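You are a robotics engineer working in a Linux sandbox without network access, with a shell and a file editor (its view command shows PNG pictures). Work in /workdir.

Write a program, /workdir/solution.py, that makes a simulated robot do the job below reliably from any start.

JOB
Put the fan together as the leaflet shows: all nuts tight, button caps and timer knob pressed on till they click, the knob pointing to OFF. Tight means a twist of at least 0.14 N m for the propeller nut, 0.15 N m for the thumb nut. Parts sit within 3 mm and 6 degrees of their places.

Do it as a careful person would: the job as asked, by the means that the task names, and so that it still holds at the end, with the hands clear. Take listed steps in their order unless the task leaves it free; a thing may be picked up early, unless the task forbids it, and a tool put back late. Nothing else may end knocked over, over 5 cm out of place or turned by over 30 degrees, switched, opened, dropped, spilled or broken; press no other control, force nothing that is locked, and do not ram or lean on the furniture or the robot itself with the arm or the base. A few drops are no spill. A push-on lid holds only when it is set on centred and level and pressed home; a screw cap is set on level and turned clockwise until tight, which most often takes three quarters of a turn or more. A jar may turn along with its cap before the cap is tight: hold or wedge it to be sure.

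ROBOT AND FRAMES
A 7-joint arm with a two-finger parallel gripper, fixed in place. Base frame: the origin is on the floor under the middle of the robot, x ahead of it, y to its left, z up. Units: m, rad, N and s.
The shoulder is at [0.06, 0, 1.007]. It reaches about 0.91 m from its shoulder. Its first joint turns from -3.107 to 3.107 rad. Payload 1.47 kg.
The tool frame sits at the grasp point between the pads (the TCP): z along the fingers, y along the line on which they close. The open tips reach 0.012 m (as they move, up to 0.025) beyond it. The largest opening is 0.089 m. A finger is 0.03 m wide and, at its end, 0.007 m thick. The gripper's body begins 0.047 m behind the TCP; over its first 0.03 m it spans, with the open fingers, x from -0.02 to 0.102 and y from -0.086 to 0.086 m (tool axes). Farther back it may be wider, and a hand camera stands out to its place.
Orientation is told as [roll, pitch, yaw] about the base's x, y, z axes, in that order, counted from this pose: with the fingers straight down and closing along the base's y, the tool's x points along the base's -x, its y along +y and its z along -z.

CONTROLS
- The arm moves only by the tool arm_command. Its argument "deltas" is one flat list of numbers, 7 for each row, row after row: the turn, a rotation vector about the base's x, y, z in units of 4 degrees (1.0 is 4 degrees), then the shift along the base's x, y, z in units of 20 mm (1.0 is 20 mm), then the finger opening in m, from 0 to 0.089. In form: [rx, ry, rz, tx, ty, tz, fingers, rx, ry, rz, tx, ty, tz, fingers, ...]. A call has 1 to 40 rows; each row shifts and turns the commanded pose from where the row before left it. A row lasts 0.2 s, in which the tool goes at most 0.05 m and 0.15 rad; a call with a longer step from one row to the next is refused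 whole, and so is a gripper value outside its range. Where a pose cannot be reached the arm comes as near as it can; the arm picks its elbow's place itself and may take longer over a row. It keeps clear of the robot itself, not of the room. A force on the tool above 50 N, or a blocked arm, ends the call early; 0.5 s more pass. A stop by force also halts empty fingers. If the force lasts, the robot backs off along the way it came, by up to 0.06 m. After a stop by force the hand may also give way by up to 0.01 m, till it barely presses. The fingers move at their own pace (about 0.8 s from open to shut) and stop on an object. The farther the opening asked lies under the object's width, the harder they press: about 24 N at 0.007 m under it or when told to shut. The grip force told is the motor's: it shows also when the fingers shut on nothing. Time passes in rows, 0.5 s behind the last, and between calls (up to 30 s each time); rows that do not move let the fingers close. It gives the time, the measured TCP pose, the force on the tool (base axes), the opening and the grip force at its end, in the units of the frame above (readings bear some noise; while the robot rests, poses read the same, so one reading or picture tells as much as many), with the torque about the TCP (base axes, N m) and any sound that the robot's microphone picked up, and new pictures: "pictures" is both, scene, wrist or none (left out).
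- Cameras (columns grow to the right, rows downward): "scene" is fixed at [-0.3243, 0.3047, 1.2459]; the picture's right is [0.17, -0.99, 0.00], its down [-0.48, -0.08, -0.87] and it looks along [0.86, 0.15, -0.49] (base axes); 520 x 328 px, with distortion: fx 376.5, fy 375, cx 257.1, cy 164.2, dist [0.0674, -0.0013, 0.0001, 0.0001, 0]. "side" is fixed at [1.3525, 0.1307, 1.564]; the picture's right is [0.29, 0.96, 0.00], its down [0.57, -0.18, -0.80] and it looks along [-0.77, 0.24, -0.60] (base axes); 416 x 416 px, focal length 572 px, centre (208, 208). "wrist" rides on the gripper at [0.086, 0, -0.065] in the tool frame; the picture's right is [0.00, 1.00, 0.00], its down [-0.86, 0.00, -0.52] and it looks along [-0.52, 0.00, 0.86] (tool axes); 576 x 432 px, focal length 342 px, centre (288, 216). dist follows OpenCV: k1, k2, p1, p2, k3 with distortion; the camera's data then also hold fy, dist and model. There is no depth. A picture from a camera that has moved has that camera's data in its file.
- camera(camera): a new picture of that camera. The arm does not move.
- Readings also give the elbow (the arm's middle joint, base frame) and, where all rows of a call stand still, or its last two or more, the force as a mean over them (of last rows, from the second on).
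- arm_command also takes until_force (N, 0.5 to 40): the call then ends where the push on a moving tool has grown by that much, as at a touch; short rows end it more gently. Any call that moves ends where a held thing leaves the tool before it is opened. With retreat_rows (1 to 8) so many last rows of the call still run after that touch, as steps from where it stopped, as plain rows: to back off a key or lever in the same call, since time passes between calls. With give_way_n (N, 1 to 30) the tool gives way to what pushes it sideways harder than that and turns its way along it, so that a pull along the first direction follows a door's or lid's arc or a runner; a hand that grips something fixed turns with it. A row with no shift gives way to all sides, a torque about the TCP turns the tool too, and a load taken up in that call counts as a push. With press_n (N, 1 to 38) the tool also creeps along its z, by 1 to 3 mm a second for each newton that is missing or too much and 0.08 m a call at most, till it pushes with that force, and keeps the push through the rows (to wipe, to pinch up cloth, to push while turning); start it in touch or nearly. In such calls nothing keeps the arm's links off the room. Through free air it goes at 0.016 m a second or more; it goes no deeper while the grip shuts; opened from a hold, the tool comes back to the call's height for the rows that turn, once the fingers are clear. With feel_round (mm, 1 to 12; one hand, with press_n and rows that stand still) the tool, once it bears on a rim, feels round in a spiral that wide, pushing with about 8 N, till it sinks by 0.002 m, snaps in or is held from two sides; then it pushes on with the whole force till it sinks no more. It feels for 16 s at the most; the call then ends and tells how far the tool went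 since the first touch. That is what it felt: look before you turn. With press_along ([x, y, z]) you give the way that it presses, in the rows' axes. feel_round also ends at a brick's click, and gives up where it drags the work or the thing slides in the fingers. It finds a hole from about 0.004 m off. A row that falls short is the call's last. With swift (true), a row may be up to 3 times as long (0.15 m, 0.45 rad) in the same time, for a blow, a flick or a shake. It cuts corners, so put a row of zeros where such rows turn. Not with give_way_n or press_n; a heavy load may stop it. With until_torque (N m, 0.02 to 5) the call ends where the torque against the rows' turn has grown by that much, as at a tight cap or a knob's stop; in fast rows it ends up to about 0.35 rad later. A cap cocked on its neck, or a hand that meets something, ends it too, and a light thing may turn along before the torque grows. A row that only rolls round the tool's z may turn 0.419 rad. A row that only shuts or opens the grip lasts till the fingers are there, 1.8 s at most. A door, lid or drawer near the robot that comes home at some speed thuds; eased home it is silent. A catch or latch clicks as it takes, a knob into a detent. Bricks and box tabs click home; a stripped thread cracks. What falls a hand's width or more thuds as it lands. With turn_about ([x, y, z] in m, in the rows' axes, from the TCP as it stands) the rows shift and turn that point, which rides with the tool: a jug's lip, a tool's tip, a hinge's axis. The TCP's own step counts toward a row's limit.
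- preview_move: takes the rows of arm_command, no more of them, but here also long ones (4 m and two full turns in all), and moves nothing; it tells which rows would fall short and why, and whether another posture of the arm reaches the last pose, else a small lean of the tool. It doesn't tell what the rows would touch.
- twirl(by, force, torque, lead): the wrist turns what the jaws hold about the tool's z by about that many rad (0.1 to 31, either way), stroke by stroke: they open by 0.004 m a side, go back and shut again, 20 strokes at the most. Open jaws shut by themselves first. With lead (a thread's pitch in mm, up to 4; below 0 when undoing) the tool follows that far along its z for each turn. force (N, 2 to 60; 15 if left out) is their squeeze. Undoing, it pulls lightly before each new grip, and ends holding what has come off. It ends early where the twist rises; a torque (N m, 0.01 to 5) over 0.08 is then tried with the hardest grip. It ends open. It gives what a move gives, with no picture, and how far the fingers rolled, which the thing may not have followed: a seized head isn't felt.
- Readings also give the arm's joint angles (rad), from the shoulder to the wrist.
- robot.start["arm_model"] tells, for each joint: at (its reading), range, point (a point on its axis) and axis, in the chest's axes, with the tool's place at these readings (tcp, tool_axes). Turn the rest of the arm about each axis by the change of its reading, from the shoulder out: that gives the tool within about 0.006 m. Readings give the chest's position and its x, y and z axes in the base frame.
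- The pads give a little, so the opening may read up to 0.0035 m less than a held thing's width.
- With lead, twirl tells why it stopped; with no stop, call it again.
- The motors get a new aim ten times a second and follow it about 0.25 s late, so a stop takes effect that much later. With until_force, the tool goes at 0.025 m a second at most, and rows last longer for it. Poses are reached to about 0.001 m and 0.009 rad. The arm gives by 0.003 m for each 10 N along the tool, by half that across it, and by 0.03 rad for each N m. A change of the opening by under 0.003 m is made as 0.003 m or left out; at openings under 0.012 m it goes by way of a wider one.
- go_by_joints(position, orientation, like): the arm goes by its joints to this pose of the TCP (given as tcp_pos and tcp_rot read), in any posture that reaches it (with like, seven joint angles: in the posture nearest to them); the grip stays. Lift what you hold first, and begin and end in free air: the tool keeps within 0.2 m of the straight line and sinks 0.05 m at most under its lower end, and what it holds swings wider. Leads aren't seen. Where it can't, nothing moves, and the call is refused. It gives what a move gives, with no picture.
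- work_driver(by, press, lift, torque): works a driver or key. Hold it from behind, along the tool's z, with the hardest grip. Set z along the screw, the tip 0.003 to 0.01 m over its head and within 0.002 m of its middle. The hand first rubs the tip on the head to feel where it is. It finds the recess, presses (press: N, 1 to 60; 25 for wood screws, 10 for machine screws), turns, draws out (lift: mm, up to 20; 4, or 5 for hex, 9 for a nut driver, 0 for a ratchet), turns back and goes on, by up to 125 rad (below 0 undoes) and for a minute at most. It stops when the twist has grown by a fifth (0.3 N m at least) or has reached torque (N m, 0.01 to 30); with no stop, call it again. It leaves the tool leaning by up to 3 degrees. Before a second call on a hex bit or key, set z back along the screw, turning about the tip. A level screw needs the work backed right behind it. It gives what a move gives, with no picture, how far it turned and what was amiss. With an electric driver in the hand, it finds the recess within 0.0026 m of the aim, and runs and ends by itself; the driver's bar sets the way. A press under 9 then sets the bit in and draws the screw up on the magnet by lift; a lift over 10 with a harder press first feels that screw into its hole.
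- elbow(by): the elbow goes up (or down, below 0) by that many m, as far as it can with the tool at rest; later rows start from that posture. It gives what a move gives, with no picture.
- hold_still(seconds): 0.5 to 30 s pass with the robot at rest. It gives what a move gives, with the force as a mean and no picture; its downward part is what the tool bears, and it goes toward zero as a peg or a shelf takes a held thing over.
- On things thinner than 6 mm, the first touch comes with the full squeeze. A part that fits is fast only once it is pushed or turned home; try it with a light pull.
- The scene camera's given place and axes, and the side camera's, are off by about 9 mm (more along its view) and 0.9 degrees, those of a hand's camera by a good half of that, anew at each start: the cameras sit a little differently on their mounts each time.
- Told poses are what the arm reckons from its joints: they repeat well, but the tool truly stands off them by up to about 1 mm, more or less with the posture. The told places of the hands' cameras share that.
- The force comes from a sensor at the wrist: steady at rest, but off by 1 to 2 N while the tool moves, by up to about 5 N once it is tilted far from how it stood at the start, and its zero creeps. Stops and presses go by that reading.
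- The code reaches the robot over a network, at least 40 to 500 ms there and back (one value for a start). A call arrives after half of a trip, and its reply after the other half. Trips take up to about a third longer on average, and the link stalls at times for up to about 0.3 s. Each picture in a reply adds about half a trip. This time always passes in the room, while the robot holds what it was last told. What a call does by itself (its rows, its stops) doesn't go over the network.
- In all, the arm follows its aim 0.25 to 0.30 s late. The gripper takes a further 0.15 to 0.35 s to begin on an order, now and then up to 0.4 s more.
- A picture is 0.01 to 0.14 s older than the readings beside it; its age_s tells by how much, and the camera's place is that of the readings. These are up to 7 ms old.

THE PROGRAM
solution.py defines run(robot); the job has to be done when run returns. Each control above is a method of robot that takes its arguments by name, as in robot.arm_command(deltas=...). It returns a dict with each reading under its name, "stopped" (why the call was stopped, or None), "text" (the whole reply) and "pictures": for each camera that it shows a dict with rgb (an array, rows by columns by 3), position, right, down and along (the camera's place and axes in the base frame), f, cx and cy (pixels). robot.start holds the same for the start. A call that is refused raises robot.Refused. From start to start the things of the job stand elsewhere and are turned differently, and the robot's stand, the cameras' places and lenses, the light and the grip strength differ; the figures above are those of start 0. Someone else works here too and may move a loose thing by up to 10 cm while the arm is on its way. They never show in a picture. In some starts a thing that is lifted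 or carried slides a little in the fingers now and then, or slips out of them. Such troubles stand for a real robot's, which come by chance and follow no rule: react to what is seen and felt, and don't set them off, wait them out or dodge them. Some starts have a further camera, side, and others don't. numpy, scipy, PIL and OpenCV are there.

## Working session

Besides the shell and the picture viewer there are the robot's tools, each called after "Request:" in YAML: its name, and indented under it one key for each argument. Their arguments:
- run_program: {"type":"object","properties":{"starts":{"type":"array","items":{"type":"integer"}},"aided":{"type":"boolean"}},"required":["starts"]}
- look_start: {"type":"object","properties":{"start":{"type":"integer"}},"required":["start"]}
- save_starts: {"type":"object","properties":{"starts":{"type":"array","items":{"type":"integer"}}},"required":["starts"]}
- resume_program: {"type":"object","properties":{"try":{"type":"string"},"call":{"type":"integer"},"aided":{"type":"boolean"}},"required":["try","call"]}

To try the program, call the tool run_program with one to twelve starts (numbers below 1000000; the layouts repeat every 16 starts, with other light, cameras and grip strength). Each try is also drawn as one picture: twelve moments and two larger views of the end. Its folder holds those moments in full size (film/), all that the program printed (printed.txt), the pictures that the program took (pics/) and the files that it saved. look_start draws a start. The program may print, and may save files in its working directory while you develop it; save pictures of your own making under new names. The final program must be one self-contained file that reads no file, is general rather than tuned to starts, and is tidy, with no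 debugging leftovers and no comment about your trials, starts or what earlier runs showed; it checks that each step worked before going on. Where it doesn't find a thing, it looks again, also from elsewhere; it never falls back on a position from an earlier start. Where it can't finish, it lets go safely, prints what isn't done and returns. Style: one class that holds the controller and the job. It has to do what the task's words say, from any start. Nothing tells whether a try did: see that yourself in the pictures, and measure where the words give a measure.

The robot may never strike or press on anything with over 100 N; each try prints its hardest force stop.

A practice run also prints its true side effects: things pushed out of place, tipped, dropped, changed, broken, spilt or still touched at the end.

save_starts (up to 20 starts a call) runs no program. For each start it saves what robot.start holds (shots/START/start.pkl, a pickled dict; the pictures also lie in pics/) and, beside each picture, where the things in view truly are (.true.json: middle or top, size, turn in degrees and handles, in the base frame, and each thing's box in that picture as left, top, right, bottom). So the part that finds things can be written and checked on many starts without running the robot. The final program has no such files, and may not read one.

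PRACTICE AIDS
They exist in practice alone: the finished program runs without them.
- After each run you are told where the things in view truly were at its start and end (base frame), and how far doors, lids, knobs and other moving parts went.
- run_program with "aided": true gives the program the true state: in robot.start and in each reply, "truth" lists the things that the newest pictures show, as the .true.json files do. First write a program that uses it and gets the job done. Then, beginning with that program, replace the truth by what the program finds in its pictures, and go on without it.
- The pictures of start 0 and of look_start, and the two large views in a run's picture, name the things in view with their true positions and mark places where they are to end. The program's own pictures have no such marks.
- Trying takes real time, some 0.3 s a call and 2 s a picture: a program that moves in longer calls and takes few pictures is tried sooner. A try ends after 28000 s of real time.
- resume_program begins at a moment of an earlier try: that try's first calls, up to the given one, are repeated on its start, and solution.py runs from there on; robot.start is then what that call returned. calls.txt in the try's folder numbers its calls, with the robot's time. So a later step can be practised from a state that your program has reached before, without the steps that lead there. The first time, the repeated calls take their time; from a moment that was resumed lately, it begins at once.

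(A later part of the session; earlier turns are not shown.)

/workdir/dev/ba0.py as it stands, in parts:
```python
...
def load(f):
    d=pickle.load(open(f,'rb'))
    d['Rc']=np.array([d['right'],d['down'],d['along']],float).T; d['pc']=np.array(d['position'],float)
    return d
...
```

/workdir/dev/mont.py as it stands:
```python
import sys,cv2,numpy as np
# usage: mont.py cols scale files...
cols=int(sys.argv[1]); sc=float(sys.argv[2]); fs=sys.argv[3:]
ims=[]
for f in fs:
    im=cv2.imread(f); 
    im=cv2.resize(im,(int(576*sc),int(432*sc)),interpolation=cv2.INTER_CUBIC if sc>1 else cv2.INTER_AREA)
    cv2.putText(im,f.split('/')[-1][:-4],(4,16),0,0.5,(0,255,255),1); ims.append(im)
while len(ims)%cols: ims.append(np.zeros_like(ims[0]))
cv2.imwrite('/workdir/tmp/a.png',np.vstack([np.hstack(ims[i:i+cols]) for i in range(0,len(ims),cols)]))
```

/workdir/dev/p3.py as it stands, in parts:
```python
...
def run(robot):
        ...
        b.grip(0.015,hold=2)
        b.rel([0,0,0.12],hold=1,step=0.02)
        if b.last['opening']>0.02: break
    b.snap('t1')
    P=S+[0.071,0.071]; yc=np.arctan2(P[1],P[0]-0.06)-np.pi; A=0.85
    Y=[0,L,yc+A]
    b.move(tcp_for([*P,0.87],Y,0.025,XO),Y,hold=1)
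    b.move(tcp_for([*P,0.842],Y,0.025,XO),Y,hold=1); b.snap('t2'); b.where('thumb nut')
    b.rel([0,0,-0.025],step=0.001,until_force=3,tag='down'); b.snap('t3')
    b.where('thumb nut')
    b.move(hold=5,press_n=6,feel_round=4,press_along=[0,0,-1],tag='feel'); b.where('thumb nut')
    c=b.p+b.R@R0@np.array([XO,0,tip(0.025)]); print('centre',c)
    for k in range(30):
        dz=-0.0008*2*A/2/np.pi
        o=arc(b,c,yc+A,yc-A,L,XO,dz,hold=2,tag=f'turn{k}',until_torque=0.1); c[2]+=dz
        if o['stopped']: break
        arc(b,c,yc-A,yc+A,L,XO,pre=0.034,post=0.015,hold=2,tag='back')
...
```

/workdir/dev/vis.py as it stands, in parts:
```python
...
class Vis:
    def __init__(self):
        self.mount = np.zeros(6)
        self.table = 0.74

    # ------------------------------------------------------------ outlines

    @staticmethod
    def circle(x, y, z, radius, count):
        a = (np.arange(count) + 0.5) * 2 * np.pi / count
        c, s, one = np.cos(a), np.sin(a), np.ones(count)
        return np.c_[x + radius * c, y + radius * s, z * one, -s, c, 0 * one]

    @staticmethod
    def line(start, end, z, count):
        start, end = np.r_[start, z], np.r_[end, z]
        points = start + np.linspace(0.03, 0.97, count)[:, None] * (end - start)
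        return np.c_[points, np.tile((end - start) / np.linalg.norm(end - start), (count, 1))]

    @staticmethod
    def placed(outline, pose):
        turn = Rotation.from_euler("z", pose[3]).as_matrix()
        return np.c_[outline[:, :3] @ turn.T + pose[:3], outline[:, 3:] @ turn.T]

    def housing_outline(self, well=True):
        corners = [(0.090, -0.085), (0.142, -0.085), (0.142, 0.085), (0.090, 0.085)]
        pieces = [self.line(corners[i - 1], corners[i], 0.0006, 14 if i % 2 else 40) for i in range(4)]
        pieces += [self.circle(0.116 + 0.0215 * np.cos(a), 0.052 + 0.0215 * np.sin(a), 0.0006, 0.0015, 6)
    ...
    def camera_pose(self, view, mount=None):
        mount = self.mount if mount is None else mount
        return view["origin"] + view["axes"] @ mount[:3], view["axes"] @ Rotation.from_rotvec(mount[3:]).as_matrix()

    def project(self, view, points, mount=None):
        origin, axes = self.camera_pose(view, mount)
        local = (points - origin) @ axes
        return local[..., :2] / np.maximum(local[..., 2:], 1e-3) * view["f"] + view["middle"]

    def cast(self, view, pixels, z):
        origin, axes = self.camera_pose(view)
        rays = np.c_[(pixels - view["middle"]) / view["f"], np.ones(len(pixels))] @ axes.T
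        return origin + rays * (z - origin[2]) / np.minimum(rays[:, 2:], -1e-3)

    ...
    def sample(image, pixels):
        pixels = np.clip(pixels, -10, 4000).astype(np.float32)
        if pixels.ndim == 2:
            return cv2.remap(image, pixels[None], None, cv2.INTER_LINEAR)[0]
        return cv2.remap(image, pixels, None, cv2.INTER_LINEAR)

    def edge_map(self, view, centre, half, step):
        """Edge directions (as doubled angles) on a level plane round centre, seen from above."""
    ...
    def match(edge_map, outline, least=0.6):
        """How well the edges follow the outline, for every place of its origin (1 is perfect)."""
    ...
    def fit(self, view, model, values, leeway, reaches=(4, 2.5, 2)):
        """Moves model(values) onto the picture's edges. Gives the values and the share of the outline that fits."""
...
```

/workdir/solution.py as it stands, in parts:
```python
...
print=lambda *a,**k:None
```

```bash
cd /workdir && python dev/mont.py 3 0.9 runs/025_start16/my_{a0,s0,s1,s2,s3,s4}.png && python - <<'E'
import pickle
d=pickle.load(open('runs/025_start16/my_s1.pkl','rb'))
for t in d['truth']: print(t)
E
```

```text
{'name': 'shaft spacer', 'centre': [0.297, 0.386, 0.745], 'size': [0.022, 0.022, 0.01], 'yaw': 95.0, 'tilt': 0, 'foot_top_z': [0.74, 0.75]}
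{'name': 'orange propeller', 'centre': [0.645, 0.419, 0.75], 'size': [0.134, 0.132, 0.02], 'yaw': 39.0, 'tilt': 0, 'foot_top_z': [0.74, 0.76]}
{'name': 'front grille', 'centre': [0.55, 0.613, 0.757], 'size': [0.17, 0.17, 0.035], 'yaw': 0.0, 'tilt': 0, 'foot_top_z': [0.74, 0.775]}
{'name': 'propeller nut', 'centre': [0.393, 0.44, 0.748], 'size': [0.028, 0.028, 0.016], 'yaw': -11.0, 'tilt': 0, 'foot_top_z': [0.74, 0.755]}
{'name': 'thumb nut', 'centre': [0.141, 0.346, 0.751], 'size': [0.025, 0.025, 0.022], 'yaw': -76.0, 'tilt': 0, 'foot_top_z': [0.74, 0.762]}
{'name': 'thumb nut', 'centre': [0.111, 0.423, 0.751], 'size': [0.025, 0.025, 0.022], 'yaw': -170.0, 'tilt': 0, 'foot_top_z': [0.74, 0.762]}
{'name': 'thumb nut', 'centre': [0.336, 0.437, 0.751], 'size': [0.025, 0.025, 0.022], 'yaw': 101.0, 'tilt': 0, 'foot_top_z': [0.74, 0.762]}
{'name': 'thumb nut', 'centre': [0.193, 0.384, 0.751], 'size': [0.025, 0.025, 0.022], 'yaw': 174.0, 'tilt': 0, 'foot_top_z': [0.74, 0.762]}
{'name': 'red button cap', 'centre': [0.257, 0.37, 0.747], 'size': [0.019, 0.019, 0.015], 'yaw': -173.0, 'tilt': 0, 'foot_top_z': [0.74, 0.755]}
{'name': 'white button cap', 'centre': [0.143, 0.483, 0.747], 'size': [0.019, 0.019, 0.015], 'yaw': 65.0, 'tilt': 0, 'foot_top_z': [0.74, 0.755]}
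{'name': 'blue button cap', 'centre': [0.469, 0.465, 0.747], 'size': [0.019, 0.019, 0.015], 'yaw': 134.0, 'tilt': 0, 'foot_top_z': [0.74, 0.755]}
{'name': 'timer knob', 'centre': [0.438, 0.382, 0.749], 'size': [0.033, 0.033, 0.018], 'yaw': 83.0, 'tilt': 0, 'foot_top_z': [0.74, 0.758]}
{'name': 'fan housing', 'centre': [0.313, 0.565, 0.781], 'size': [0.235, 0.18, 0.083], 'yaw': 0.0, 'tilt': 0, 'foot_top_z': [0.74, 0.823]}
{'name': 'smoke cap', 'centre': [0.09, 0.49, 0.754], 'size': [0.042, 0.042, 0.028], 'yaw': 0.0, 'tilt': 0, 'foot_top_z': [0.74, 0.768]}
{'name': 'filler cap', 'centre': [0.045, 0.41, 0.748], 'size': [0.026, 0.026, 0.017], 'yaw': 0.0, 'tilt': 0, 'foot_top_z': [0.74, 0.757]}
```

View /workdir/tmp/a.png

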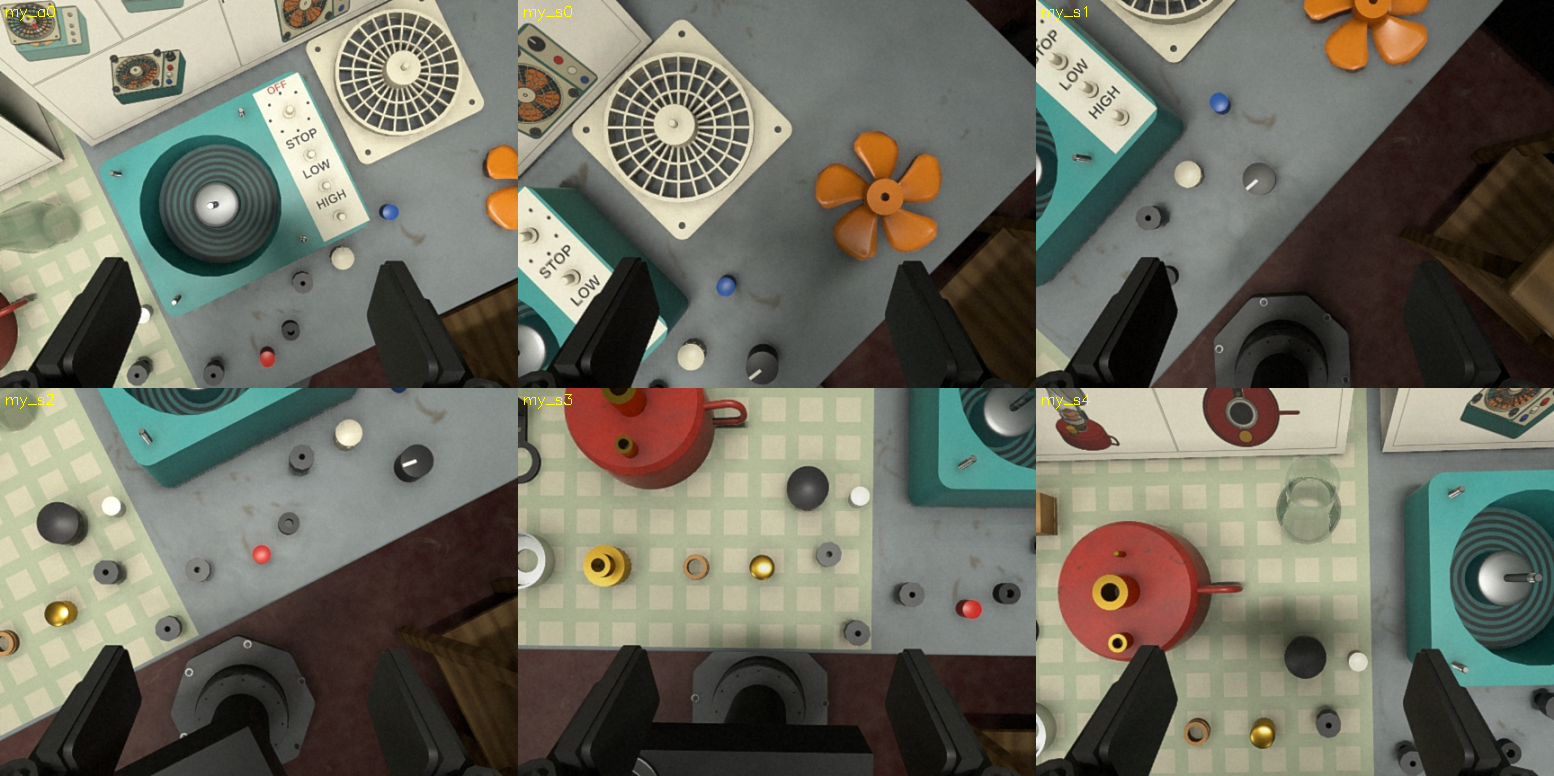

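```bash
cd /workdir && cat > dev/vis2.py <<'E'
from vis import *
def tip(w): return 0.012+np.sqrt(0.055**2-((w-0.018)/2)**2)-0.04204
CAMERA=np.array([0.086,0,-0.065])
CAXES=np.array([[0,1,0],[-0.8556,0,-0.5176],[-0.5176,0,0.8556]]).T
class Vis2(Vis):
    def make_view(self,picture,opening):
        v=Vis.make_view(self,picture,opening)
        free=np.zeros(v['free'].shape,np.uint8); free[3:-3,3:-3]=1
        t=tip(opening); h=opening/2
        for s in (-1,1):
            pts=np.array([(x,s*y,z) for x in(-0.016,0.016) for y,z in((h-0.001,t+0.001),(h+0.009,t+0.001),(h+0.016,t-0.012),(h+0.05,t-0.072),(h-0.001,t-0.072))])
            loc=(pts-CAMERA)@CAXES; px=loc[:,:2]/loc[:,2:]*v['f']+v['middle']
            cv2.fillConvexPoly(free,cv2.convexHull(px.astype(np.int32)),0)
        v['free']=free
        return v
    def rounds(self,view,centre,span):
        z=self.table+0.016
        height=view['origin'][2]-z
        step=float(np.clip(height/view['f'],0.0005,0.001))
        em=self.edge_map(view,np.r_[centre,z],span,step)
        radii=np.arange(0.0085,0.0235,step)
        scores=np.array([self.match(em,self.circle(0,0,z,r,64),0.8) for r in radii])
        best=scores.max(0)
        k=2*int(0.003/step)+1
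        peaks=np.argwhere((best>0.42)&(best==cv2.dilate(best,np.ones((k,k)))))
        out=[]
        for i,j in peaks:
            col=scores[:,i,j]
            v,q=self.fit(view,lambda v:self.circle(v[0],v[1],z,v[2],48),[*em['grid'][i,j,:2],radii[col.argmax()]],[0.002]*3,(2,1.5))
            a=np.arange(72)*np.pi/36; rr=np.arange(0.025,1.5,0.05)*v[2]
            pts=np.dstack([v[0]+np.outer(rr,np.cos(a)),v[1]+np.outer(rr,np.sin(a)),np.full((len(rr),72),z)])
            out.append(dict(x=v[:2],r=v[2],z=z,q=q,s=best[i,j],polar=self.sample(view['image'],self.project(view,pts)),o=self.camera_pose(view)[0]))
        return out
E
cat > dev/t2.py <<'E'
import sys,glob,pickle,time; sys.path.insert(0,'dev')
from vis2 import *
CAL=pickle.load(open('tmp/cal.pkl','rb'))
ALL=[]
for r in sorted(CAL):
    V=Vis2(); V.mount,pose=CAL[r]; t0=time.time()
    for f in sorted(glob.glob(r+'/my_[asp]*.pkl')):
        d=pickle.load(open(f,'rb')); v=V.make_view(d,d['opening'])
        c=V.cast(v,v['middle'][None],0.756)[0,:2]
        R=V.rounds(v,c,0.3 if '_p' not in f else 0.2)
        vis={}
        for k,t in enumerate(d['truth']):
            top=np.r_[t['centre'][:2],t['foot_top_z'][1]]
            vis[k]=(V.sample(v['free'],V.project(v,V.circle(*top,min(t['size'][0]/2,0.02),24)[:,:3]))>0).mean()
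        ALL.append((f,d['truth'],vis,R,v['origin'],v['grain']))
    print(r,time.time()-t0,sum(len(a[3]) for a in ALL))
pickle.dump(ALL,open('tmp/rounds.pkl','wb'))
d=pickle.load(open('runs/025_start16/my_p1.pkl','rb')); v=V.make_view(d,d['opening']); im=d['rgb'][...,::-1].copy(); im[v['free']==0,1]=120
d=pickle.load(open('runs/025_start16/my_s3.pkl','rb')); v=V.make_view(d,d['opening']); im2=d['rgb'][...,::-1].copy(); im2[v['free']==0,1]+=60
cv2.imwrite('tmp/a.png',np.hstack([im,im2]))
E
python dev/t2.py
```

```text
Still running in the background as job /tmp/bash_jobs.1000/748c97486fda (pid 3288).
```

View /workdir/tmp/a.png

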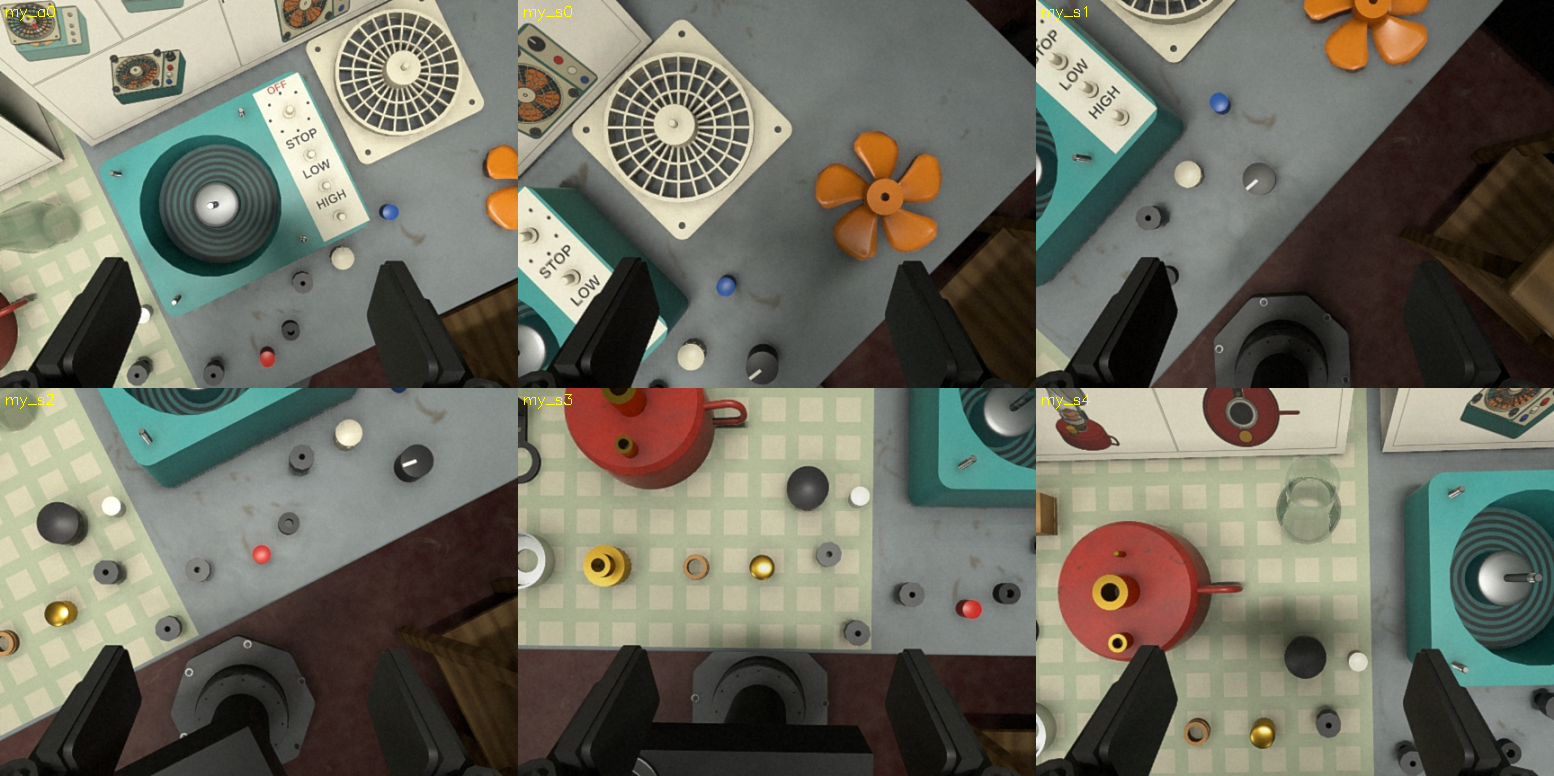

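```bash
cd /workdir && cat /tmp/bash_jobs.1000/748c97486fda/stdout; free -m; kill -- -$(cat /tmp/bash_jobs.1000/748c97486fda/pid); cat > tmp/q.py <<'E'
import sys,glob,pickle,time; sys.path.insert(0,'dev')
from vis2 import *
import cProfile
CAL=pickle.load(open('tmp/cal.pkl','rb'))
r='runs/025_start16'; V=Vis2(); V.mount,pose=CAL[r]
for n in('s3','p1'):
    d=pickle.load(open(r+f'/my_{n}.pkl','rb')); v=V.make_view(d,d['opening'])
    c=V.cast(v,v['middle'][None],0.756)[0,:2]
    pr=cProfile.Profile(); pr.enable(); R=V.rounds(v,c,0.3 if n=='s3' else 0.2); pr.disable(); print(len(R), np.sort([x['s'] for x in R])[::-1][:30].round(2))
    import pstats; pstats.Stats(pr).sort_stats('cumtime').print_stats(7)
E
python tmp/q.py | grep -v '^$' | cut -c1-150
```

```text
               total        used        free      shared  buff/cache   available
Mem:            3984        1107        2780          13         319        2877
Swap:              0           0           0
112 [0.99 0.97 0.97 0.97 0.96 0.95 0.93 0.93 0.89 0.88 0.87 0.83 0.83 0.78
 0.71 0.66 0.64 0.64 0.63 0.62 0.6  0.6  0.6  0.6  0.6  0.6  0.59 0.58
 0.57 0.57]
         241444 function calls in 3.145 seconds
   Ordered by: cumulative time
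   List reduced from 116 to 7 due to restriction <7>
   ncalls  tottime  percall  cumtime  percall filename:lineno(function)
        1    0.011    0.011    3.145    3.145 /workdir/dev/vis2.py:16(rounds)
       17    0.038    0.002    1.942    0.114 /workdir/dev/vis.py:101(match)
       51    1.900    0.037    1.900    0.037 {filter2D}
      112    0.054    0.000    0.825    0.007 /workdir/dev/vis.py:144(fit)
     2352    0.017    0.000    0.514    0.000 /workdir/dev/vis.py:151(misses)
     2576    0.007    0.000    0.335    0.000 /workdir/dev/vis2.py:29(<lambda>)
     2593    0.094    0.000    0.334    0.000 /workdir/dev/vis.py:17(circle)
44 [0.98 0.95 0.94 0.92 0.91 0.9  0.89 0.74 0.71 0.7  0.63 0.62 0.58 0.57
 0.56 0.55 0.54 0.54 0.53 0.53 0.52 0.51 0.51 0.51 0.5  0.49 0.48 0.46
 0.46 0.46]
         96472 function calls in 3.031 seconds
   Ordered by: cumulative time
   List reduced from 116 to 7 due to restriction <7>
   ncalls  tottime  percall  cumtime  percall filename:lineno(function)
        1    0.008    0.008    3.031    3.031 /workdir/dev/vis2.py:16(rounds)
       24    0.057    0.002    2.348    0.098 /workdir/dev/vis.py:101(match)
       72    2.285    0.032    2.285    0.032 {filter2D}
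       44    0.036    0.001    0.528    0.012 /workdir/dev/vis.py:144(fit)
      924    0.011    0.000    0.327    0.000 /workdir/dev/vis.py:151(misses)
     1036    0.062    0.000    0.215    0.000 /workdir/dev/vis.py:17(circle)
     1012    0.005    0.000    0.212    0.000 /workdir/dev/vis2.py:29(<lambda>)
```

```bash
cd /workdir && python - <<'E'
s=open('dev/vis2.py').read()
s=s.replace("step=float(np.clip(height/view['f'],0.0005,0.001))","step=0.001")
s=s.replace("np.arange(0.0085,0.0235,step)","np.arange(0.009,0.0225,step)")
s=s.replace("self.match(em,self.circle(0,0,z,r,64),0.8)","self.match2(em,self.circle(0,0,z,r,64))")
s=s.replace("best>0.42","best>0.55")
s+='''
    @staticmethod
    def match2(edge_map, outline):
        cells = np.round(outline[:, :2] / edge_map["step"]).astype(int)
        half = np.abs(cells).max()
        tx, ty = outline[:, 3], outline[:, 4]
        total = 0
        for name, value in (("cos", ty * ty - tx * tx), ("sin", -2 * tx * ty)):
            kernel = np.zeros((2 * half + 1,) * 2, np.float32)
            np.add.at(kernel, (cells[:, 1] + half, cells[:, 0] + half), value)
            total = total + cv2.filter2D(edge_map[name], -1, kernel, borderType=cv2.BORDER_CONSTANT)
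        return total / len(outline)
'''
open('dev/vis2.py','w').write(s)
s=open('dev/t2.py').read()
s=s.replace("0.3 if '_p' not in f else 0.2","0.27 if '_p' not in f else 0.15").replace("print(r,time.time()-t0,sum(len(a[3]) for a in ALL))","print(r,time.time()-t0,sum(len(a[3]) for a in ALL),flush=True)")
open('dev/t2.py','w').write(s)
E
timeout 560 python dev/t2.py
```

```text
runs/024_start17 12.343629360198975 475
runs/024_start18 11.4882333278656 935
runs/024_start21 10.473764657974243 1355
runs/024_start24 10.971972465515137 1860
runs/025_start16 11.466070890426636 2360
runs/025_start19 10.042400121688843 2778
runs/025_start20 10.80164361000061 3220
runs/025_start22 11.229158401489258 3801
runs/025_start23 12.939313173294067 4415
runs/025_start25 13.61219573020935 5042
runs/025_start26 11.528356075286865 5507
runs/025_start27 11.670811176300049 6052
runs/025_start28 12.184901475906372 6591
runs/025_start29 9.729578018188477 7053
runs/025_start30 10.494163513183594 7620
runs/025_start31 11.611166715621948 8220
```

View /workdir/tmp/a.png

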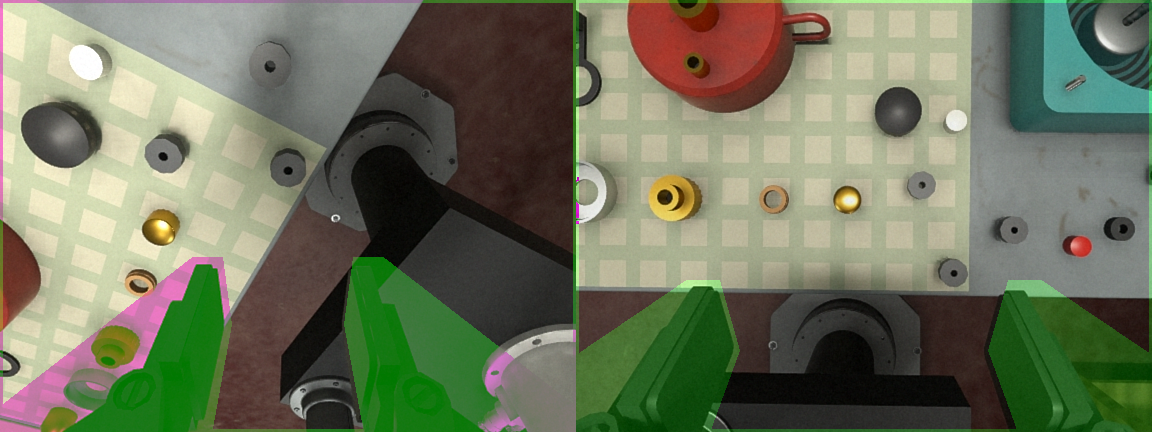

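```bash
cd /workdir && cat > dev/t3.py <<'E'
import sys,pickle,numpy as np,collections
np.set_printoptions(precision=2,suppress=True,linewidth=220)
ALL=pickle.load(open('tmp/rounds.pkl','rb'))
TOP={'front grille':0.768}
S=collections.defaultdict(list); miss=collections.Counter(); tot=collections.Counter()
def feats(c,z):
    k=(c['o'][2]-z)/(c['o'][2]-c['z']); x=c['o'][:2]+(c['x']-c['o'][:2])*k; r=c['r']*k
    P=c['polar']; ring=np.median(P[11:16].reshape(-1,3),axis=0); prof=np.median(P.mean(2),axis=1); L=ring.mean()
    ang=P[6:16].mean(2).mean(0)
    return x,r,ring,prof/L,(ang.max()-np.median(ang))
for f,truth,vis,R,o,grain in ALL:
    used=set()
    for k,t in enumerate(truth):
        if vis[k]<0.95: continue
        z=TOP.get(t['name'],t['foot_top_z'][1]); b=None
        for i,c in enumerate(R):
            x,r,ring,prof,pt=feats(c,z); e=np.linalg.norm(x-t['centre'][:2])
            if e<(0.004 if 'orange' not in t['name'] else 0.009) and (b is None or c['s']>R[b]['s']): b=i
        key=(t['name'],'p' if '_p' in f else 's'); tot[key]+=1
        if b is None: miss[key]+=1; continue
        c=R[b]; x,r,ring,prof,pt=feats(c,z); used.add(b); L=ring.mean()
        S[key].append([c['s'],c['q'],r*1000,np.linalg.norm(x-t['centre'][:2])*1000,L,(ring[0]-ring[2])/L,(ring[1]-(ring[0]+ring[2])/2)/L,prof[:3].mean(),prof[5:7].mean(),prof[9],pt])
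for key in sorted(S):
    A=np.array(S[key]); print(key,tot[key],'miss',miss[key])
    if len(A)>10:
        for p in(1,50,99): print('     ',np.percentile(A,p,axis=0))
print('s q r err L r-b g centre p.3 p.47 pointer')
E
python dev/t3.py
```

```text
('blue button cap', 'p') 95 miss 19
      [ 0.59  0.74  9.27  0.22 29.43 -1.22 -0.21  0.87  0.91  0.97  6.54]
      [ 0.94  0.96  9.39  1.3  89.64 -0.96 -0.15  1.11  1.07  1.04 29.45]
      [  0.98   1.     9.68   2.69 146.05  -0.78  -0.12   1.53   1.34   1.16  56.74]
('blue button cap', 's') 56 miss 0
      [ 0.88  0.8   9.21  0.32 70.89 -1.15 -0.2   1.03  1.02  1.02  9.76]
      [  0.95   0.96   9.36   1.31 110.8   -0.95  -0.15   1.18   1.13   1.07  46.62]
      [  0.98   1.     9.58   2.98 142.58  -0.76  -0.13   1.42   1.28   1.14  63.87]
('burner collar', 's') 16 miss 15
('cork seal', 'p') 16 miss 5
      [ 0.9   0.55  8.05  0.42 37.64  0.09  0.03  1.    0.8   0.51 11.31]
      [ 0.95  1.    8.38  1.1  88.21  0.39  0.05  1.35  1.26  1.18 29.86]
      [  0.98   1.    14.11   3.11 135.3    0.91   0.1    2.27   2.04   1.74  68.84]
('cork seal', 's') 17 miss 0
      [ 0.95  0.96  8.35  0.13 96.94  0.08 -0.    0.93  0.92  0.87  5.57]
      [  0.96   1.    13.67   1.11 128.96   0.57   0.04   1.03   1.01   0.95  11.91]
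      [  0.97   1.    13.75   2.22 160.12   0.73   0.08   1.39   1.33   1.32  27.04]
('filler cap', 'p') 56 miss 21
      [ 0.84  0.51 11.11  0.71 59.83  0.9   0.18  0.72  0.82  0.88 30.51]
      [  0.89   0.75  12.47   1.75 101.82   1.11   0.23   1.09   1.21   1.12  97.66]
      [  0.98   0.96  12.82   3.11 148.19   1.31   0.28   2.17   1.92   1.58 139.42]
('filler cap', 's') 48 miss 0
      [ 0.83  0.57 11.34  0.22 70.49  0.99  0.18  0.82  0.83  0.86 50.22]
      [  0.91   0.81  12.6    0.98 102.42   1.11   0.23   1.34   1.41   1.32 107.88]
      [  0.99   1.    12.88   2.58 138.43   1.3    0.27   2.3    1.97   1.45 137.31]
('front grille', 'p') 18 miss 0
      [  0.75   0.96  19.66   0.17 109.88   0.06   0.03   0.53   0.9    0.98   3.64]
      [  0.93   1.    19.78   0.65 143.59   0.17   0.05   1.03   0.94   0.99  15.5 ]
      [  0.96   1.    19.9    1.7  188.85   0.31   0.08   1.07   0.97   1.01  31.95]
('front grille', 's') 25 miss 2
      [  0.93   1.    19.66   0.17 157.93   0.05   0.03   0.68   0.92   0.97   4.23]
      [  0.95   1.    19.86   0.82 199.38   0.17   0.05   0.83   0.95   0.98   6.43]
      [  0.97   1.    19.98   2.13 242.72   0.29   0.07   0.93   0.96   0.99   8.61]
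('glass chimney', 's') 25 miss 21
('orange propeller', 'p') 27 miss 6
      [ 0.72  0.97 17.93  1.16 84.12  0.48 -0.1   0.12  0.97  0.99  1.69]
      [  0.98   1.    18.06   2.32 131.75   0.63  -0.06   0.31   1.01   1.03  11.59]
      [  0.99   1.    18.19   3.34 163.47   1.61   0.01   0.38   1.03   1.05  20.87]
('orange propeller', 's') 29 miss 0
      [ 0.66  0.88 17.91  1.   50.55  1.08 -0.1   0.12  0.91  0.97  1.45]
      [  0.91   0.98  18.05   2.21 105.56   1.33  -0.03   0.26   0.96   1.     3.72]
      [  0.97   1.    18.17   4.21 150.35   1.6    0.05   0.32   0.98   1.03  16.16]
('propeller nut', 'p') 83 miss 16
      [ 0.87  0.94 13.24  0.38 85.3   0.03  0.02  0.92  0.96  0.98  2.37]
      [  0.99   1.    13.38   1.82 158.15   0.16   0.05   1.05   1.04   1.02   9.71]
      [  0.99   1.    13.52   3.67 235.34   0.32   0.08   1.13   1.08   1.04  21.82]
('propeller nut', 's') 49 miss 0
      [  0.95   1.    13.31   0.32 122.41   0.02   0.01   1.01   1.01   1.     1.29]
      [  0.98   1.    13.43   1.66 197.3    0.15   0.05   1.06   1.05   1.02   8.01]
      [  0.99   1.    13.56   3.25 252.46   0.29   0.07   1.13   1.08   1.05  23.89]
('red button cap', 'p') 92 miss 16
      [ 0.82  0.78  9.28  0.31 33.67  1.04 -0.72  0.92  0.94  0.98  4.67]
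      [ 0.96  1.    9.36  1.38 84.85  1.38 -0.62  1.12  1.08  1.04 36.88]
      [  0.98   1.     9.43   2.94 118.26   1.66  -0.47   1.54   1.36   1.18  69.75]
('red button cap', 's') 50 miss 0
      [ 0.94  0.74  9.23  0.15 74.61  1.1  -0.71  1.06  1.04  1.02  8.15]
      [  0.96   0.98   9.33   1.31 103.48   1.33  -0.6    1.22   1.16   1.09  52.  ]
      [  0.99   1.     9.52   2.81 125.02   1.59  -0.52   1.5    1.35   1.17  71.55]
('shaft spacer', 'p') 92 miss 19
      [ 0.57  0.31 10.85  0.45 21.15 -0.1  -0.01  0.02  0.12  0.76  1.65]
      [ 0.92  0.6  11.84  1.89 52.81  0.01  0.02  0.8   0.79  0.98  6.79]
      [ 0.97  0.92 12.98  3.61 88.46  0.21  0.08  1.66  1.04  1.04 17.63]
('shaft spacer', 's') 46 miss 0
      [ 0.89  0.47 10.93  0.78 49.41 -0.09 -0.01  0.12  0.24  0.91  1.49]
      [ 0.94  0.83 12.01  1.78 68.16  0.02  0.02  1.1   0.97  0.99  4.46]
      [  0.98   1.    12.58   3.28 109.6    0.17   0.05   1.66   1.21   1.05  15.24]
('smoke cap', 'p') 40 miss 28
      [ 0.82  0.6  19.97  0.17 30.96 -0.1  -0.03  1.62  1.24  1.07  5.42]
      [ 0.95  0.89 20.08  3.1  48.53  0.02  0.01  1.86  1.36  1.13 11.04]
      [ 0.99  1.   20.83  3.93 69.21  0.2   0.05  1.93  1.4   1.17 23.12]
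('smoke cap', 's') 48 miss 23
      [ 0.95  0.67 20.33  1.34 27.5  -0.09 -0.02  1.16  1.1   1.03  3.53]
      [ 0.98  0.85 20.56  2.88 42.96  0.02  0.01  1.49  1.22  1.08 11.08]
      [ 0.99  0.98 21.08  3.65 66.38  0.19  0.03  1.93  1.44  1.17 31.18]
('thumb nut', 'p') 345 miss 60
      [ 0.63  0.46 12.06  0.2  22.88 -0.12 -0.02  0.01  0.73  0.93  0.96]
      [ 0.85  0.9  12.21  1.09 73.8  -0.01  0.02  0.06  0.87  1.    3.26]
      [  0.92   0.96  13.69   3.18 125.3    0.16   0.06   0.54   1.01   1.04  14.98]
('thumb nut', 's') 182 miss 0
      [ 0.59  0.52 12.03  0.26 60.27 -0.12 -0.02  0.03  0.83  0.99  1.16]
      [ 0.85  0.88 12.2   1.11 98.26 -0.01  0.01  0.13  0.86  1.    2.61]
      [  0.93   0.98  13.81   2.37 146.32   0.14   0.04   0.73   0.99   1.02  12.92]
('timer knob', 'p') 61 miss 8
      [ 0.67  0.4  16.25  0.19 17.93 -0.09 -0.01  0.64  0.78  0.94 56.12]
      [  0.87   0.9   16.4    0.98  56.99   0.03   0.02   1.07   1.08   1.05 135.13]
      [  0.96   0.96  18.84   3.22 100.34   0.22   0.08   1.6    1.31   1.18 173.5 ]
('timer knob', 's') 41 miss 0
      [ 0.74  0.61 16.27  0.32 41.99 -0.12 -0.01  0.99  1.01  1.   81.78]
      [  0.89   0.88  16.43   1.48  69.62   0.01   0.02   1.13   1.09   1.05 139.1 ]
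      [  0.96   0.99  17.82   2.44 118.1    0.18   0.04   2.04   1.18   1.1  184.46]
('white button cap', 'p') 86 miss 19
      [ 0.68  0.92  9.4   0.19 80.67 -0.02 -0.    0.97  0.98  0.99  0.49]
      [  0.99   1.     9.51   1.13 176.86   0.06   0.03   1.01   1.01   1.01   9.7 ]
      [  0.99   1.     9.63   3.06 254.28   0.23   0.06   1.11   1.07   1.04  29.27]
('white button cap', 's') 45 miss 0
      [  0.97   1.     9.44   0.2  132.42  -0.06   0.     0.99   1.     1.     0.34]
      [  0.99   1.     9.54   1.04 215.88   0.06   0.03   1.02   1.02   1.01  10.3 ]
      [  0.99   1.     9.66   2.36 254.61   0.2    0.05   1.09   1.07   1.03  22.47]
s q r err L r-b g centre p.3 p.47 pointer
```

```bash
cd /workdir && cat > tmp/q.py <<'E'
import sys,glob,pickle,time; sys.path.insert(0,'dev')
from vis2 import *
np.set_printoptions(precision=3,suppress=True,linewidth=220)
CAL=pickle.load(open('tmp/cal.pkl','rb'))
ims=[];TR={}
for r in sorted(CAL,key=lambda r:int(r.split('start')[1])):
    V=Vis2(); V.mount,pose=CAL[r]; T={}
    for f in sorted(glob.glob(r+'/my_*.pkl')):
        d=pickle.load(open(f,'rb'))
        for t in d['truth']: T[(t['name'],round(t['centre'][0],2),round(t['centre'][1],2))]=t
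    TR[r]=list(T.values())
    ch=[t for t in T.values() if 'chimney' in t['name']][0]; tk=[t for t in T.values() if 'tank' in t['name']][0]
    P=[t for t in T.values() if any(w in t['name'] for w in('thumb','button','knob','spacer','propeller nut'))]
    dd=sorted((np.linalg.norm(np.subtract(t['centre'][:2],ch['centre'][:2])),t['name'],np.subtract(t['centre'][:2],ch['centre'][:2])) for t in P)[:2]
    dt=min(np.linalg.norm(np.subtract(t['centre'][:2],tk['centre'][:2])) for t in P)
    g=[t for t in T.values() if 'grille' in t['name']][0]; p=[t for t in T.values() if 'orange' in t['name']][0]
    print(r[-2:],pose[:2],np.array(ch['centre'][:2])-pose[:2],[(round(a,3),b[:6],c) for a,b,c in dd],'tank %.3f'%dt,'gr %.3f pr %.3f'%(np.hypot(g['centre'][0]-.06,g['centre'][1]),np.hypot(p['centre'][0]-.06,p['centre'][1])))
    d=pickle.load(open(r+'/my_s4.pkl','rb')); v=V.make_view(d,d['opening']); c=V.project(v,np.array(ch['centre']))
    ims.append(cv2.resize(cv2.getRectSubPix(d['rgb'][...,::-1].copy(),(150,150),tuple(map(float,c))),None,fx=1.7,fy=1.7,interpolation=cv2.INTER_CUBIC))
print(ch,tk); print(sorted({t['name'] for r in TR for t in TR[r]}))
pickle.dump(TR,open('tmp/truth.pkl','wb'))
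ims+=[ims[0]*0]*2
cv2.imwrite('tmp/a.png',np.vstack([np.hstack(ims[i:i+6]) for i in(0,6,12)]))
E
python tmp/q.py
```

```text
16 [0.285 0.565] [-0.19   0.065] [(np.float64(0.155), 'white ', array([ 0.048, -0.147])), (np.float64(0.208), 'thumb ', array([ 0.016, -0.207]))] tank 0.213 gr 0.785 pr 0.720
17 [0.285 0.666] [-0.19   0.064] [(np.float64(0.091), 'thumb ', array([ 0.044, -0.08 ])), (np.float64(0.157), 'blue b', array([ 0.055, -0.147]))] tank 0.195 gr 0.845 pr 0.754
18 [0.235 0.565] [-0.19   0.065] [(np.float64(0.14), 'thumb ', array([ 0.062, -0.125])), (np.float64(0.208), 'propel', array([ 0.009, -0.208]))] tank 0.211 gr 0.755 pr 0.639
19 [0.285 0.566] [-0.19   0.064] [(np.float64(0.203), 'thumb ', array([ 0.015, -0.202])), (np.float64(0.234), 'thumb ', array([ 0.082, -0.219]))] tank 0.212 gr 0.785 pr 0.712
20 [0.235 0.616] [-0.19   0.064] [(np.float64(0.097), 'thumb ', array([ 0.058, -0.078])), (np.float64(0.234), 'blue b', array([ 0.113, -0.205]))] tank 0.209 gr 0.796 pr 0.697
21 [0.334 0.565] [-0.189  0.065] [(np.float64(0.135), 'white ', array([ 0.062, -0.12 ])), (np.float64(0.194), 'thumb ', array([ 0.006, -0.194]))] tank 0.200 gr 0.811 pr 0.723
22 [0.236 0.564] [-0.191  0.066] [(np.float64(0.107), 'white ', array([ 0.065, -0.085])), (np.float64(0.146), 'blue b', array([ 0.041, -0.14 ]))] tank 0.204 gr 0.755 pr 0.652
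23 [0.335 0.566] [-0.19   0.064] [(np.float64(0.15), 'shaft ', array([ 0.047, -0.142])), (np.float64(0.245), 'blue b', array([ 0.037, -0.242]))] tank 0.211 gr 0.808 pr 0.713
24 [0.335 0.615] [-0.19   0.065] [(np.float64(0.13), 'thumb ', array([ 0.053, -0.119])), (np.float64(0.244), 'red bu', array([ 0.09 , -0.227]))] tank 0.210 gr 0.855 pr 0.759
25 [0.236 0.514] [-0.191  0.066] [(np.float64(0.087), 'thumb ', array([-0.013, -0.086])), (np.float64(0.196), 'thumb ', array([ 0.053, -0.189]))] tank 0.139 gr 0.724 pr 0.583
26 [0.284 0.565] [-0.189  0.065] [(np.float64(0.08), 'thumb ', array([ 0.013, -0.079])), (np.float64(0.19), 'shaft ', array([ 0.066, -0.178]))] tank 0.164 gr 0.784 pr 0.712
27 [0.335 0.566] [-0.19   0.064] [(np.float64(0.072), 'thumb ', array([-0.008, -0.072])), (np.float64(0.207), 'blue b', array([ 0.062, -0.197]))] tank 0.143 gr 0.836 pr 0.732
28 [0.286 0.614] [-0.191  0.066] [(np.float64(0.09), 'blue b', array([-0.013, -0.089])), (np.float64(0.205), 'shaft ', array([ 0.011, -0.205]))] tank 0.139 gr 0.802 pr 0.674
29 [0.185 0.615] [-0.19   0.065] [(np.float64(0.089), 'propel', array([ 0.045, -0.077])), (np.float64(0.242), 'red bu', array([ 0.08 , -0.228]))] tank 0.196 gr 0.769 pr 0.675
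30 [0.285 0.515] [-0.19   0.065] [(np.float64(0.073), 'thumb ', array([ 0.038, -0.062])), (np.float64(0.122), 'red bu', array([ 0.055, -0.109]))] tank 0.189 gr 0.746 pr 0.692
31 [0.335 0.616] [-0.19   0.064] [(np.float64(0.218), 'thumb ', array([ 0.008, -0.218])), (np.float64(0.244), 'thumb ', array([ 0.146, -0.196]))] tank 0.217 gr 0.855 pr 0.732
{'name': 'glass chimney', 'centre': [0.145, 0.68, 0.802], 'size': [0.058, 0.058, 0.125], 'yaw': 0.0, 'tilt': 0, 'foot_top_z': [0.74, 0.865]} {'name': 'lamp tank', 'centre': [-0.006, 0.61, 0.773], 'size': [0.173, 0.136, 0.066], 'yaw': 0.0, 'tilt': 0, 'foot_top_z': [0.74, 0.806]}
['blue button cap', 'burner collar', 'cork seal', 'fan housing', 'filler cap', 'front grille', 'glass chimney', 'lamp tank', 'leaflet', 'orange propeller', 'propeller nut', 'red button cap', 'shaft spacer', 'smoke cap', 'thumb nut', 'timer knob', 'white button cap']
```

View /workdir/tmp/a.png

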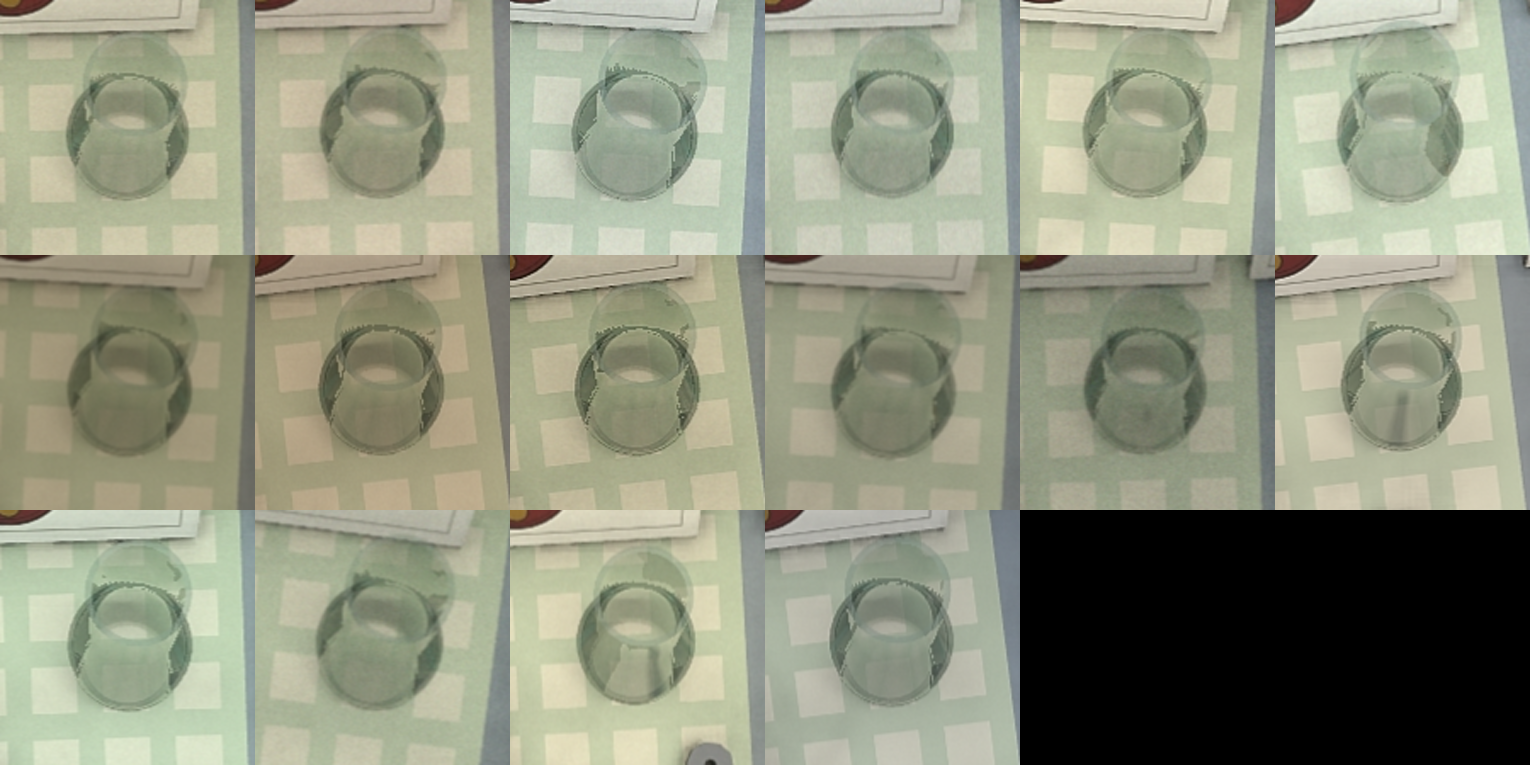

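```bash
cd /workdir && cat >> dev/vis2.py <<'E'
    def part_outline(self, view, kind, foot):
        radius, top, wall, bore = KINDS[kind]
        rim = self.circle(foot[0], foot[1], foot[2] + top, radius, 48)
        near = np.einsum("ij,ij->i", rim[:, :2] - foot[:2], view["origin"][:2] - rim[:, :2]) > 0
        rim[near, 2] -= wall
        return np.vstack([rim, self.circle(foot[0], foot[1], foot[2] + top, bore, 24)]) if bore else rim
KINDS={'shaft spacer':(0.011,0.010,0.010,0.0045),'thumb nut':(0.0121,0.022,0.012,0.0027),'timer knob':(0.0164,0.018,0.018,0)}
E
cat > dev/t4.py <<'E'
import sys,glob,pickle,time,collections; sys.path.insert(0,'dev')
from vis2 import *
np.set_printoptions(precision=2,suppress=True,linewidth=220)
CAL=pickle.load(open('tmp/cal.pkl','rb')); TR=pickle.load(open('tmp/truth.pkl','rb'))
ALL=pickle.load(open('tmp/rounds.pkl','rb'))
S=collections.defaultdict(list); ims=[]
for f,truth,vis,R,o,grain in ALL:
    r=f.split('/my_')[0]; V=Vis2(); V.mount,pose=CAL[r]
    H=[t['centre'] for t in TR[r] if t['name']=='fan housing'][0]; off=pose[:2]-[round(H[0]+0.0001-0.013,2)+0.0125-0.0275,H[1]]
    d=pickle.load(open(f,'rb')); v=V.make_view(d,d['opening'])
    if '_s4' in f or '_a0' in f:
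        ch=[t for t in TR[r] if 'chimney' in t['name']][0]['centre']
        em=V.edge_map(v,np.r_[V.cast(v,v['middle'][None],0.78)[0,:2],0.78],0.27,0.0015)
        sc=np.max([V.match2(em,V.circle(0,0,0,q,64)) for q in(0.028,0.029,0.030)],axis=0); dist=np.linalg.norm(em['grid'][...,:2]-ch[:2],axis=2)
        far=(dist>0.02)&(np.linalg.norm(em['grid'][...,:2]-pose[:2],axis=2)>0.12)&(em['grid'][...,0]<pose[0]+0.15)
        if (dist<0.01).any(): S['chimney',f[-6:-4]].append([sc[dist<0.01].max(),sc[far].max(),dist.flat[(sc*(dist<0.01)).argmax()]*1000])
    for k,t in enumerate(truth):
        if vis[k]<0.95 or t['name'] not in KINDS: continue
        z=t['foot_top_z'][1]
        C=[c for c in R if np.linalg.norm(c['o'][:2]+(c['x']-c['o'][:2])*(c['o'][2]-z)/(c['o'][2]-c['z'])-t['centre'][:2])<0.005]
        if not C: continue
        c=max(C,key=lambda c:c['s']); row=[]
        for kind in KINDS:
            z=0.74+KINDS[kind][1]-KINDS[kind][2]/2
            x=c['o'][:2]+(c['x']-c['o'][:2])*(c['o'][2]-z)/(c['o'][2]-c['z'])
            x,q=V.fit(v,lambda x:V.part_outline(v,kind,np.r_[x,0.74]),x,[0.003]*2,(5,3,2,1.5)); row.append(q)
            if kind==t['name']: e=np.linalg.norm(x-off-t['centre'][:2])*1000; qq=q; xx=x
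        S[t['name'],f.split('my_')[1][0]=='p'].append(row+[e,qq-max(q for q,kd in zip(row,KINDS) if kd!=t['name'])])
        if qq<0.72 and len(ims)<40:
            px=V.project(v,V.part_outline(v,t['name'],np.r_[xx,0.74])[:,:3]); m=px.mean(0)
            im=cv2.resize(cv2.getRectSubPix(d['rgb'][...,::-1].copy(),(76,76),tuple(map(float,m))),None,fx=2.5,fy=2.5,interpolation=cv2.INTER_CUBIC)
            for p in (px-m)*2.5+94.5: cv2.circle(im,tuple(np.round(p).astype(int)),0,(0,255,255),-1)
            cv2.putText(im,'%.2f'%qq,(2,12),0,0.45,(0,0,255),1); ims.append(im)
for key in sorted(S):
    A=np.array(S[key]); print(key,len(A))
    for p in(0,3,50,97,100): print('     ',np.percentile(A,p,axis=0))
ims+=[ims[0]*0]*(40-len(ims))
cv2.imwrite('tmp/a.png',np.vstack([np.hstack(ims[i:i+8]) for i in range(0,40,8)]))
E
python dev/t4.py
```

```text
('chimney', 'a0') 15
      [0.05 0.52 0.82]
      [0.11 0.52 1.16]
      [0.54 0.59 3.62]
      [0.63 0.76 9.86]
      [0.63 0.77 9.87]
('chimney', 's4') 16
      [0.76 0.54 0.19]
      [0.76 0.55 0.2 ]
      [0.87 0.58 2.91]
      [0.9  0.78 4.06]
      [0.91 0.79 4.12]
('shaft spacer', False) 46
      [0.69 0.21 0.12 0.13 0.26]
      [0.8  0.24 0.18 0.17 0.37]
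      [0.93 0.4  0.33 0.82 0.51]
      [0.99 0.5  0.52 1.63 0.62]
      [1.   0.53 0.54 2.34 0.62]
('shaft spacer', True) 74
      [0.69 0.14 0.12 0.06 0.36]
      [0.75 0.17 0.17 0.13 0.41]
      [0.96 0.33 0.29 0.55 0.59]
      [1.   0.47 0.48 1.21 0.74]
      [1.   0.5  0.54 1.52 0.79]
('thumb nut', False) 182
      [0.22 0.61 0.07 0.1  0.04]
      [0.32 0.68 0.18 0.19 0.2 ]
      [0.46 0.89 0.31 0.69 0.38]
      [0.62 1.   0.51 1.79 0.58]
      [0.68 1.   0.56 2.44 0.64]
('thumb nut', True) 286
      [ 0.19  0.15  0.12  0.05 -0.28]
      [ 0.26  0.31  0.19  0.14 -0.07]
      [0.4  0.83 0.31 0.64 0.42]
      [0.51 0.97 0.46 4.86 0.58]
      [ 0.57  1.    0.67 11.15  0.72]
('timer knob', False) 41
      [ 0.15  0.17  0.15  0.19 -0.19]
      [ 0.2   0.21  0.32  0.23 -0.03]
      [0.31 0.33 0.92 0.8  0.53]
      [0.44 0.48 1.   4.87 0.68]
      [0.46 0.56 1.   6.67 0.69]
('timer knob', True) 53
      [ 0.1   0.17  0.19  0.07 -0.26]
      [ 0.19  0.18  0.22  0.12 -0.21]
      [0.28 0.33 0.69 0.92 0.38]
      [ 0.43  0.49  1.   10.28  0.71]
      [ 0.53  0.57  1.   11.01  0.76]
```

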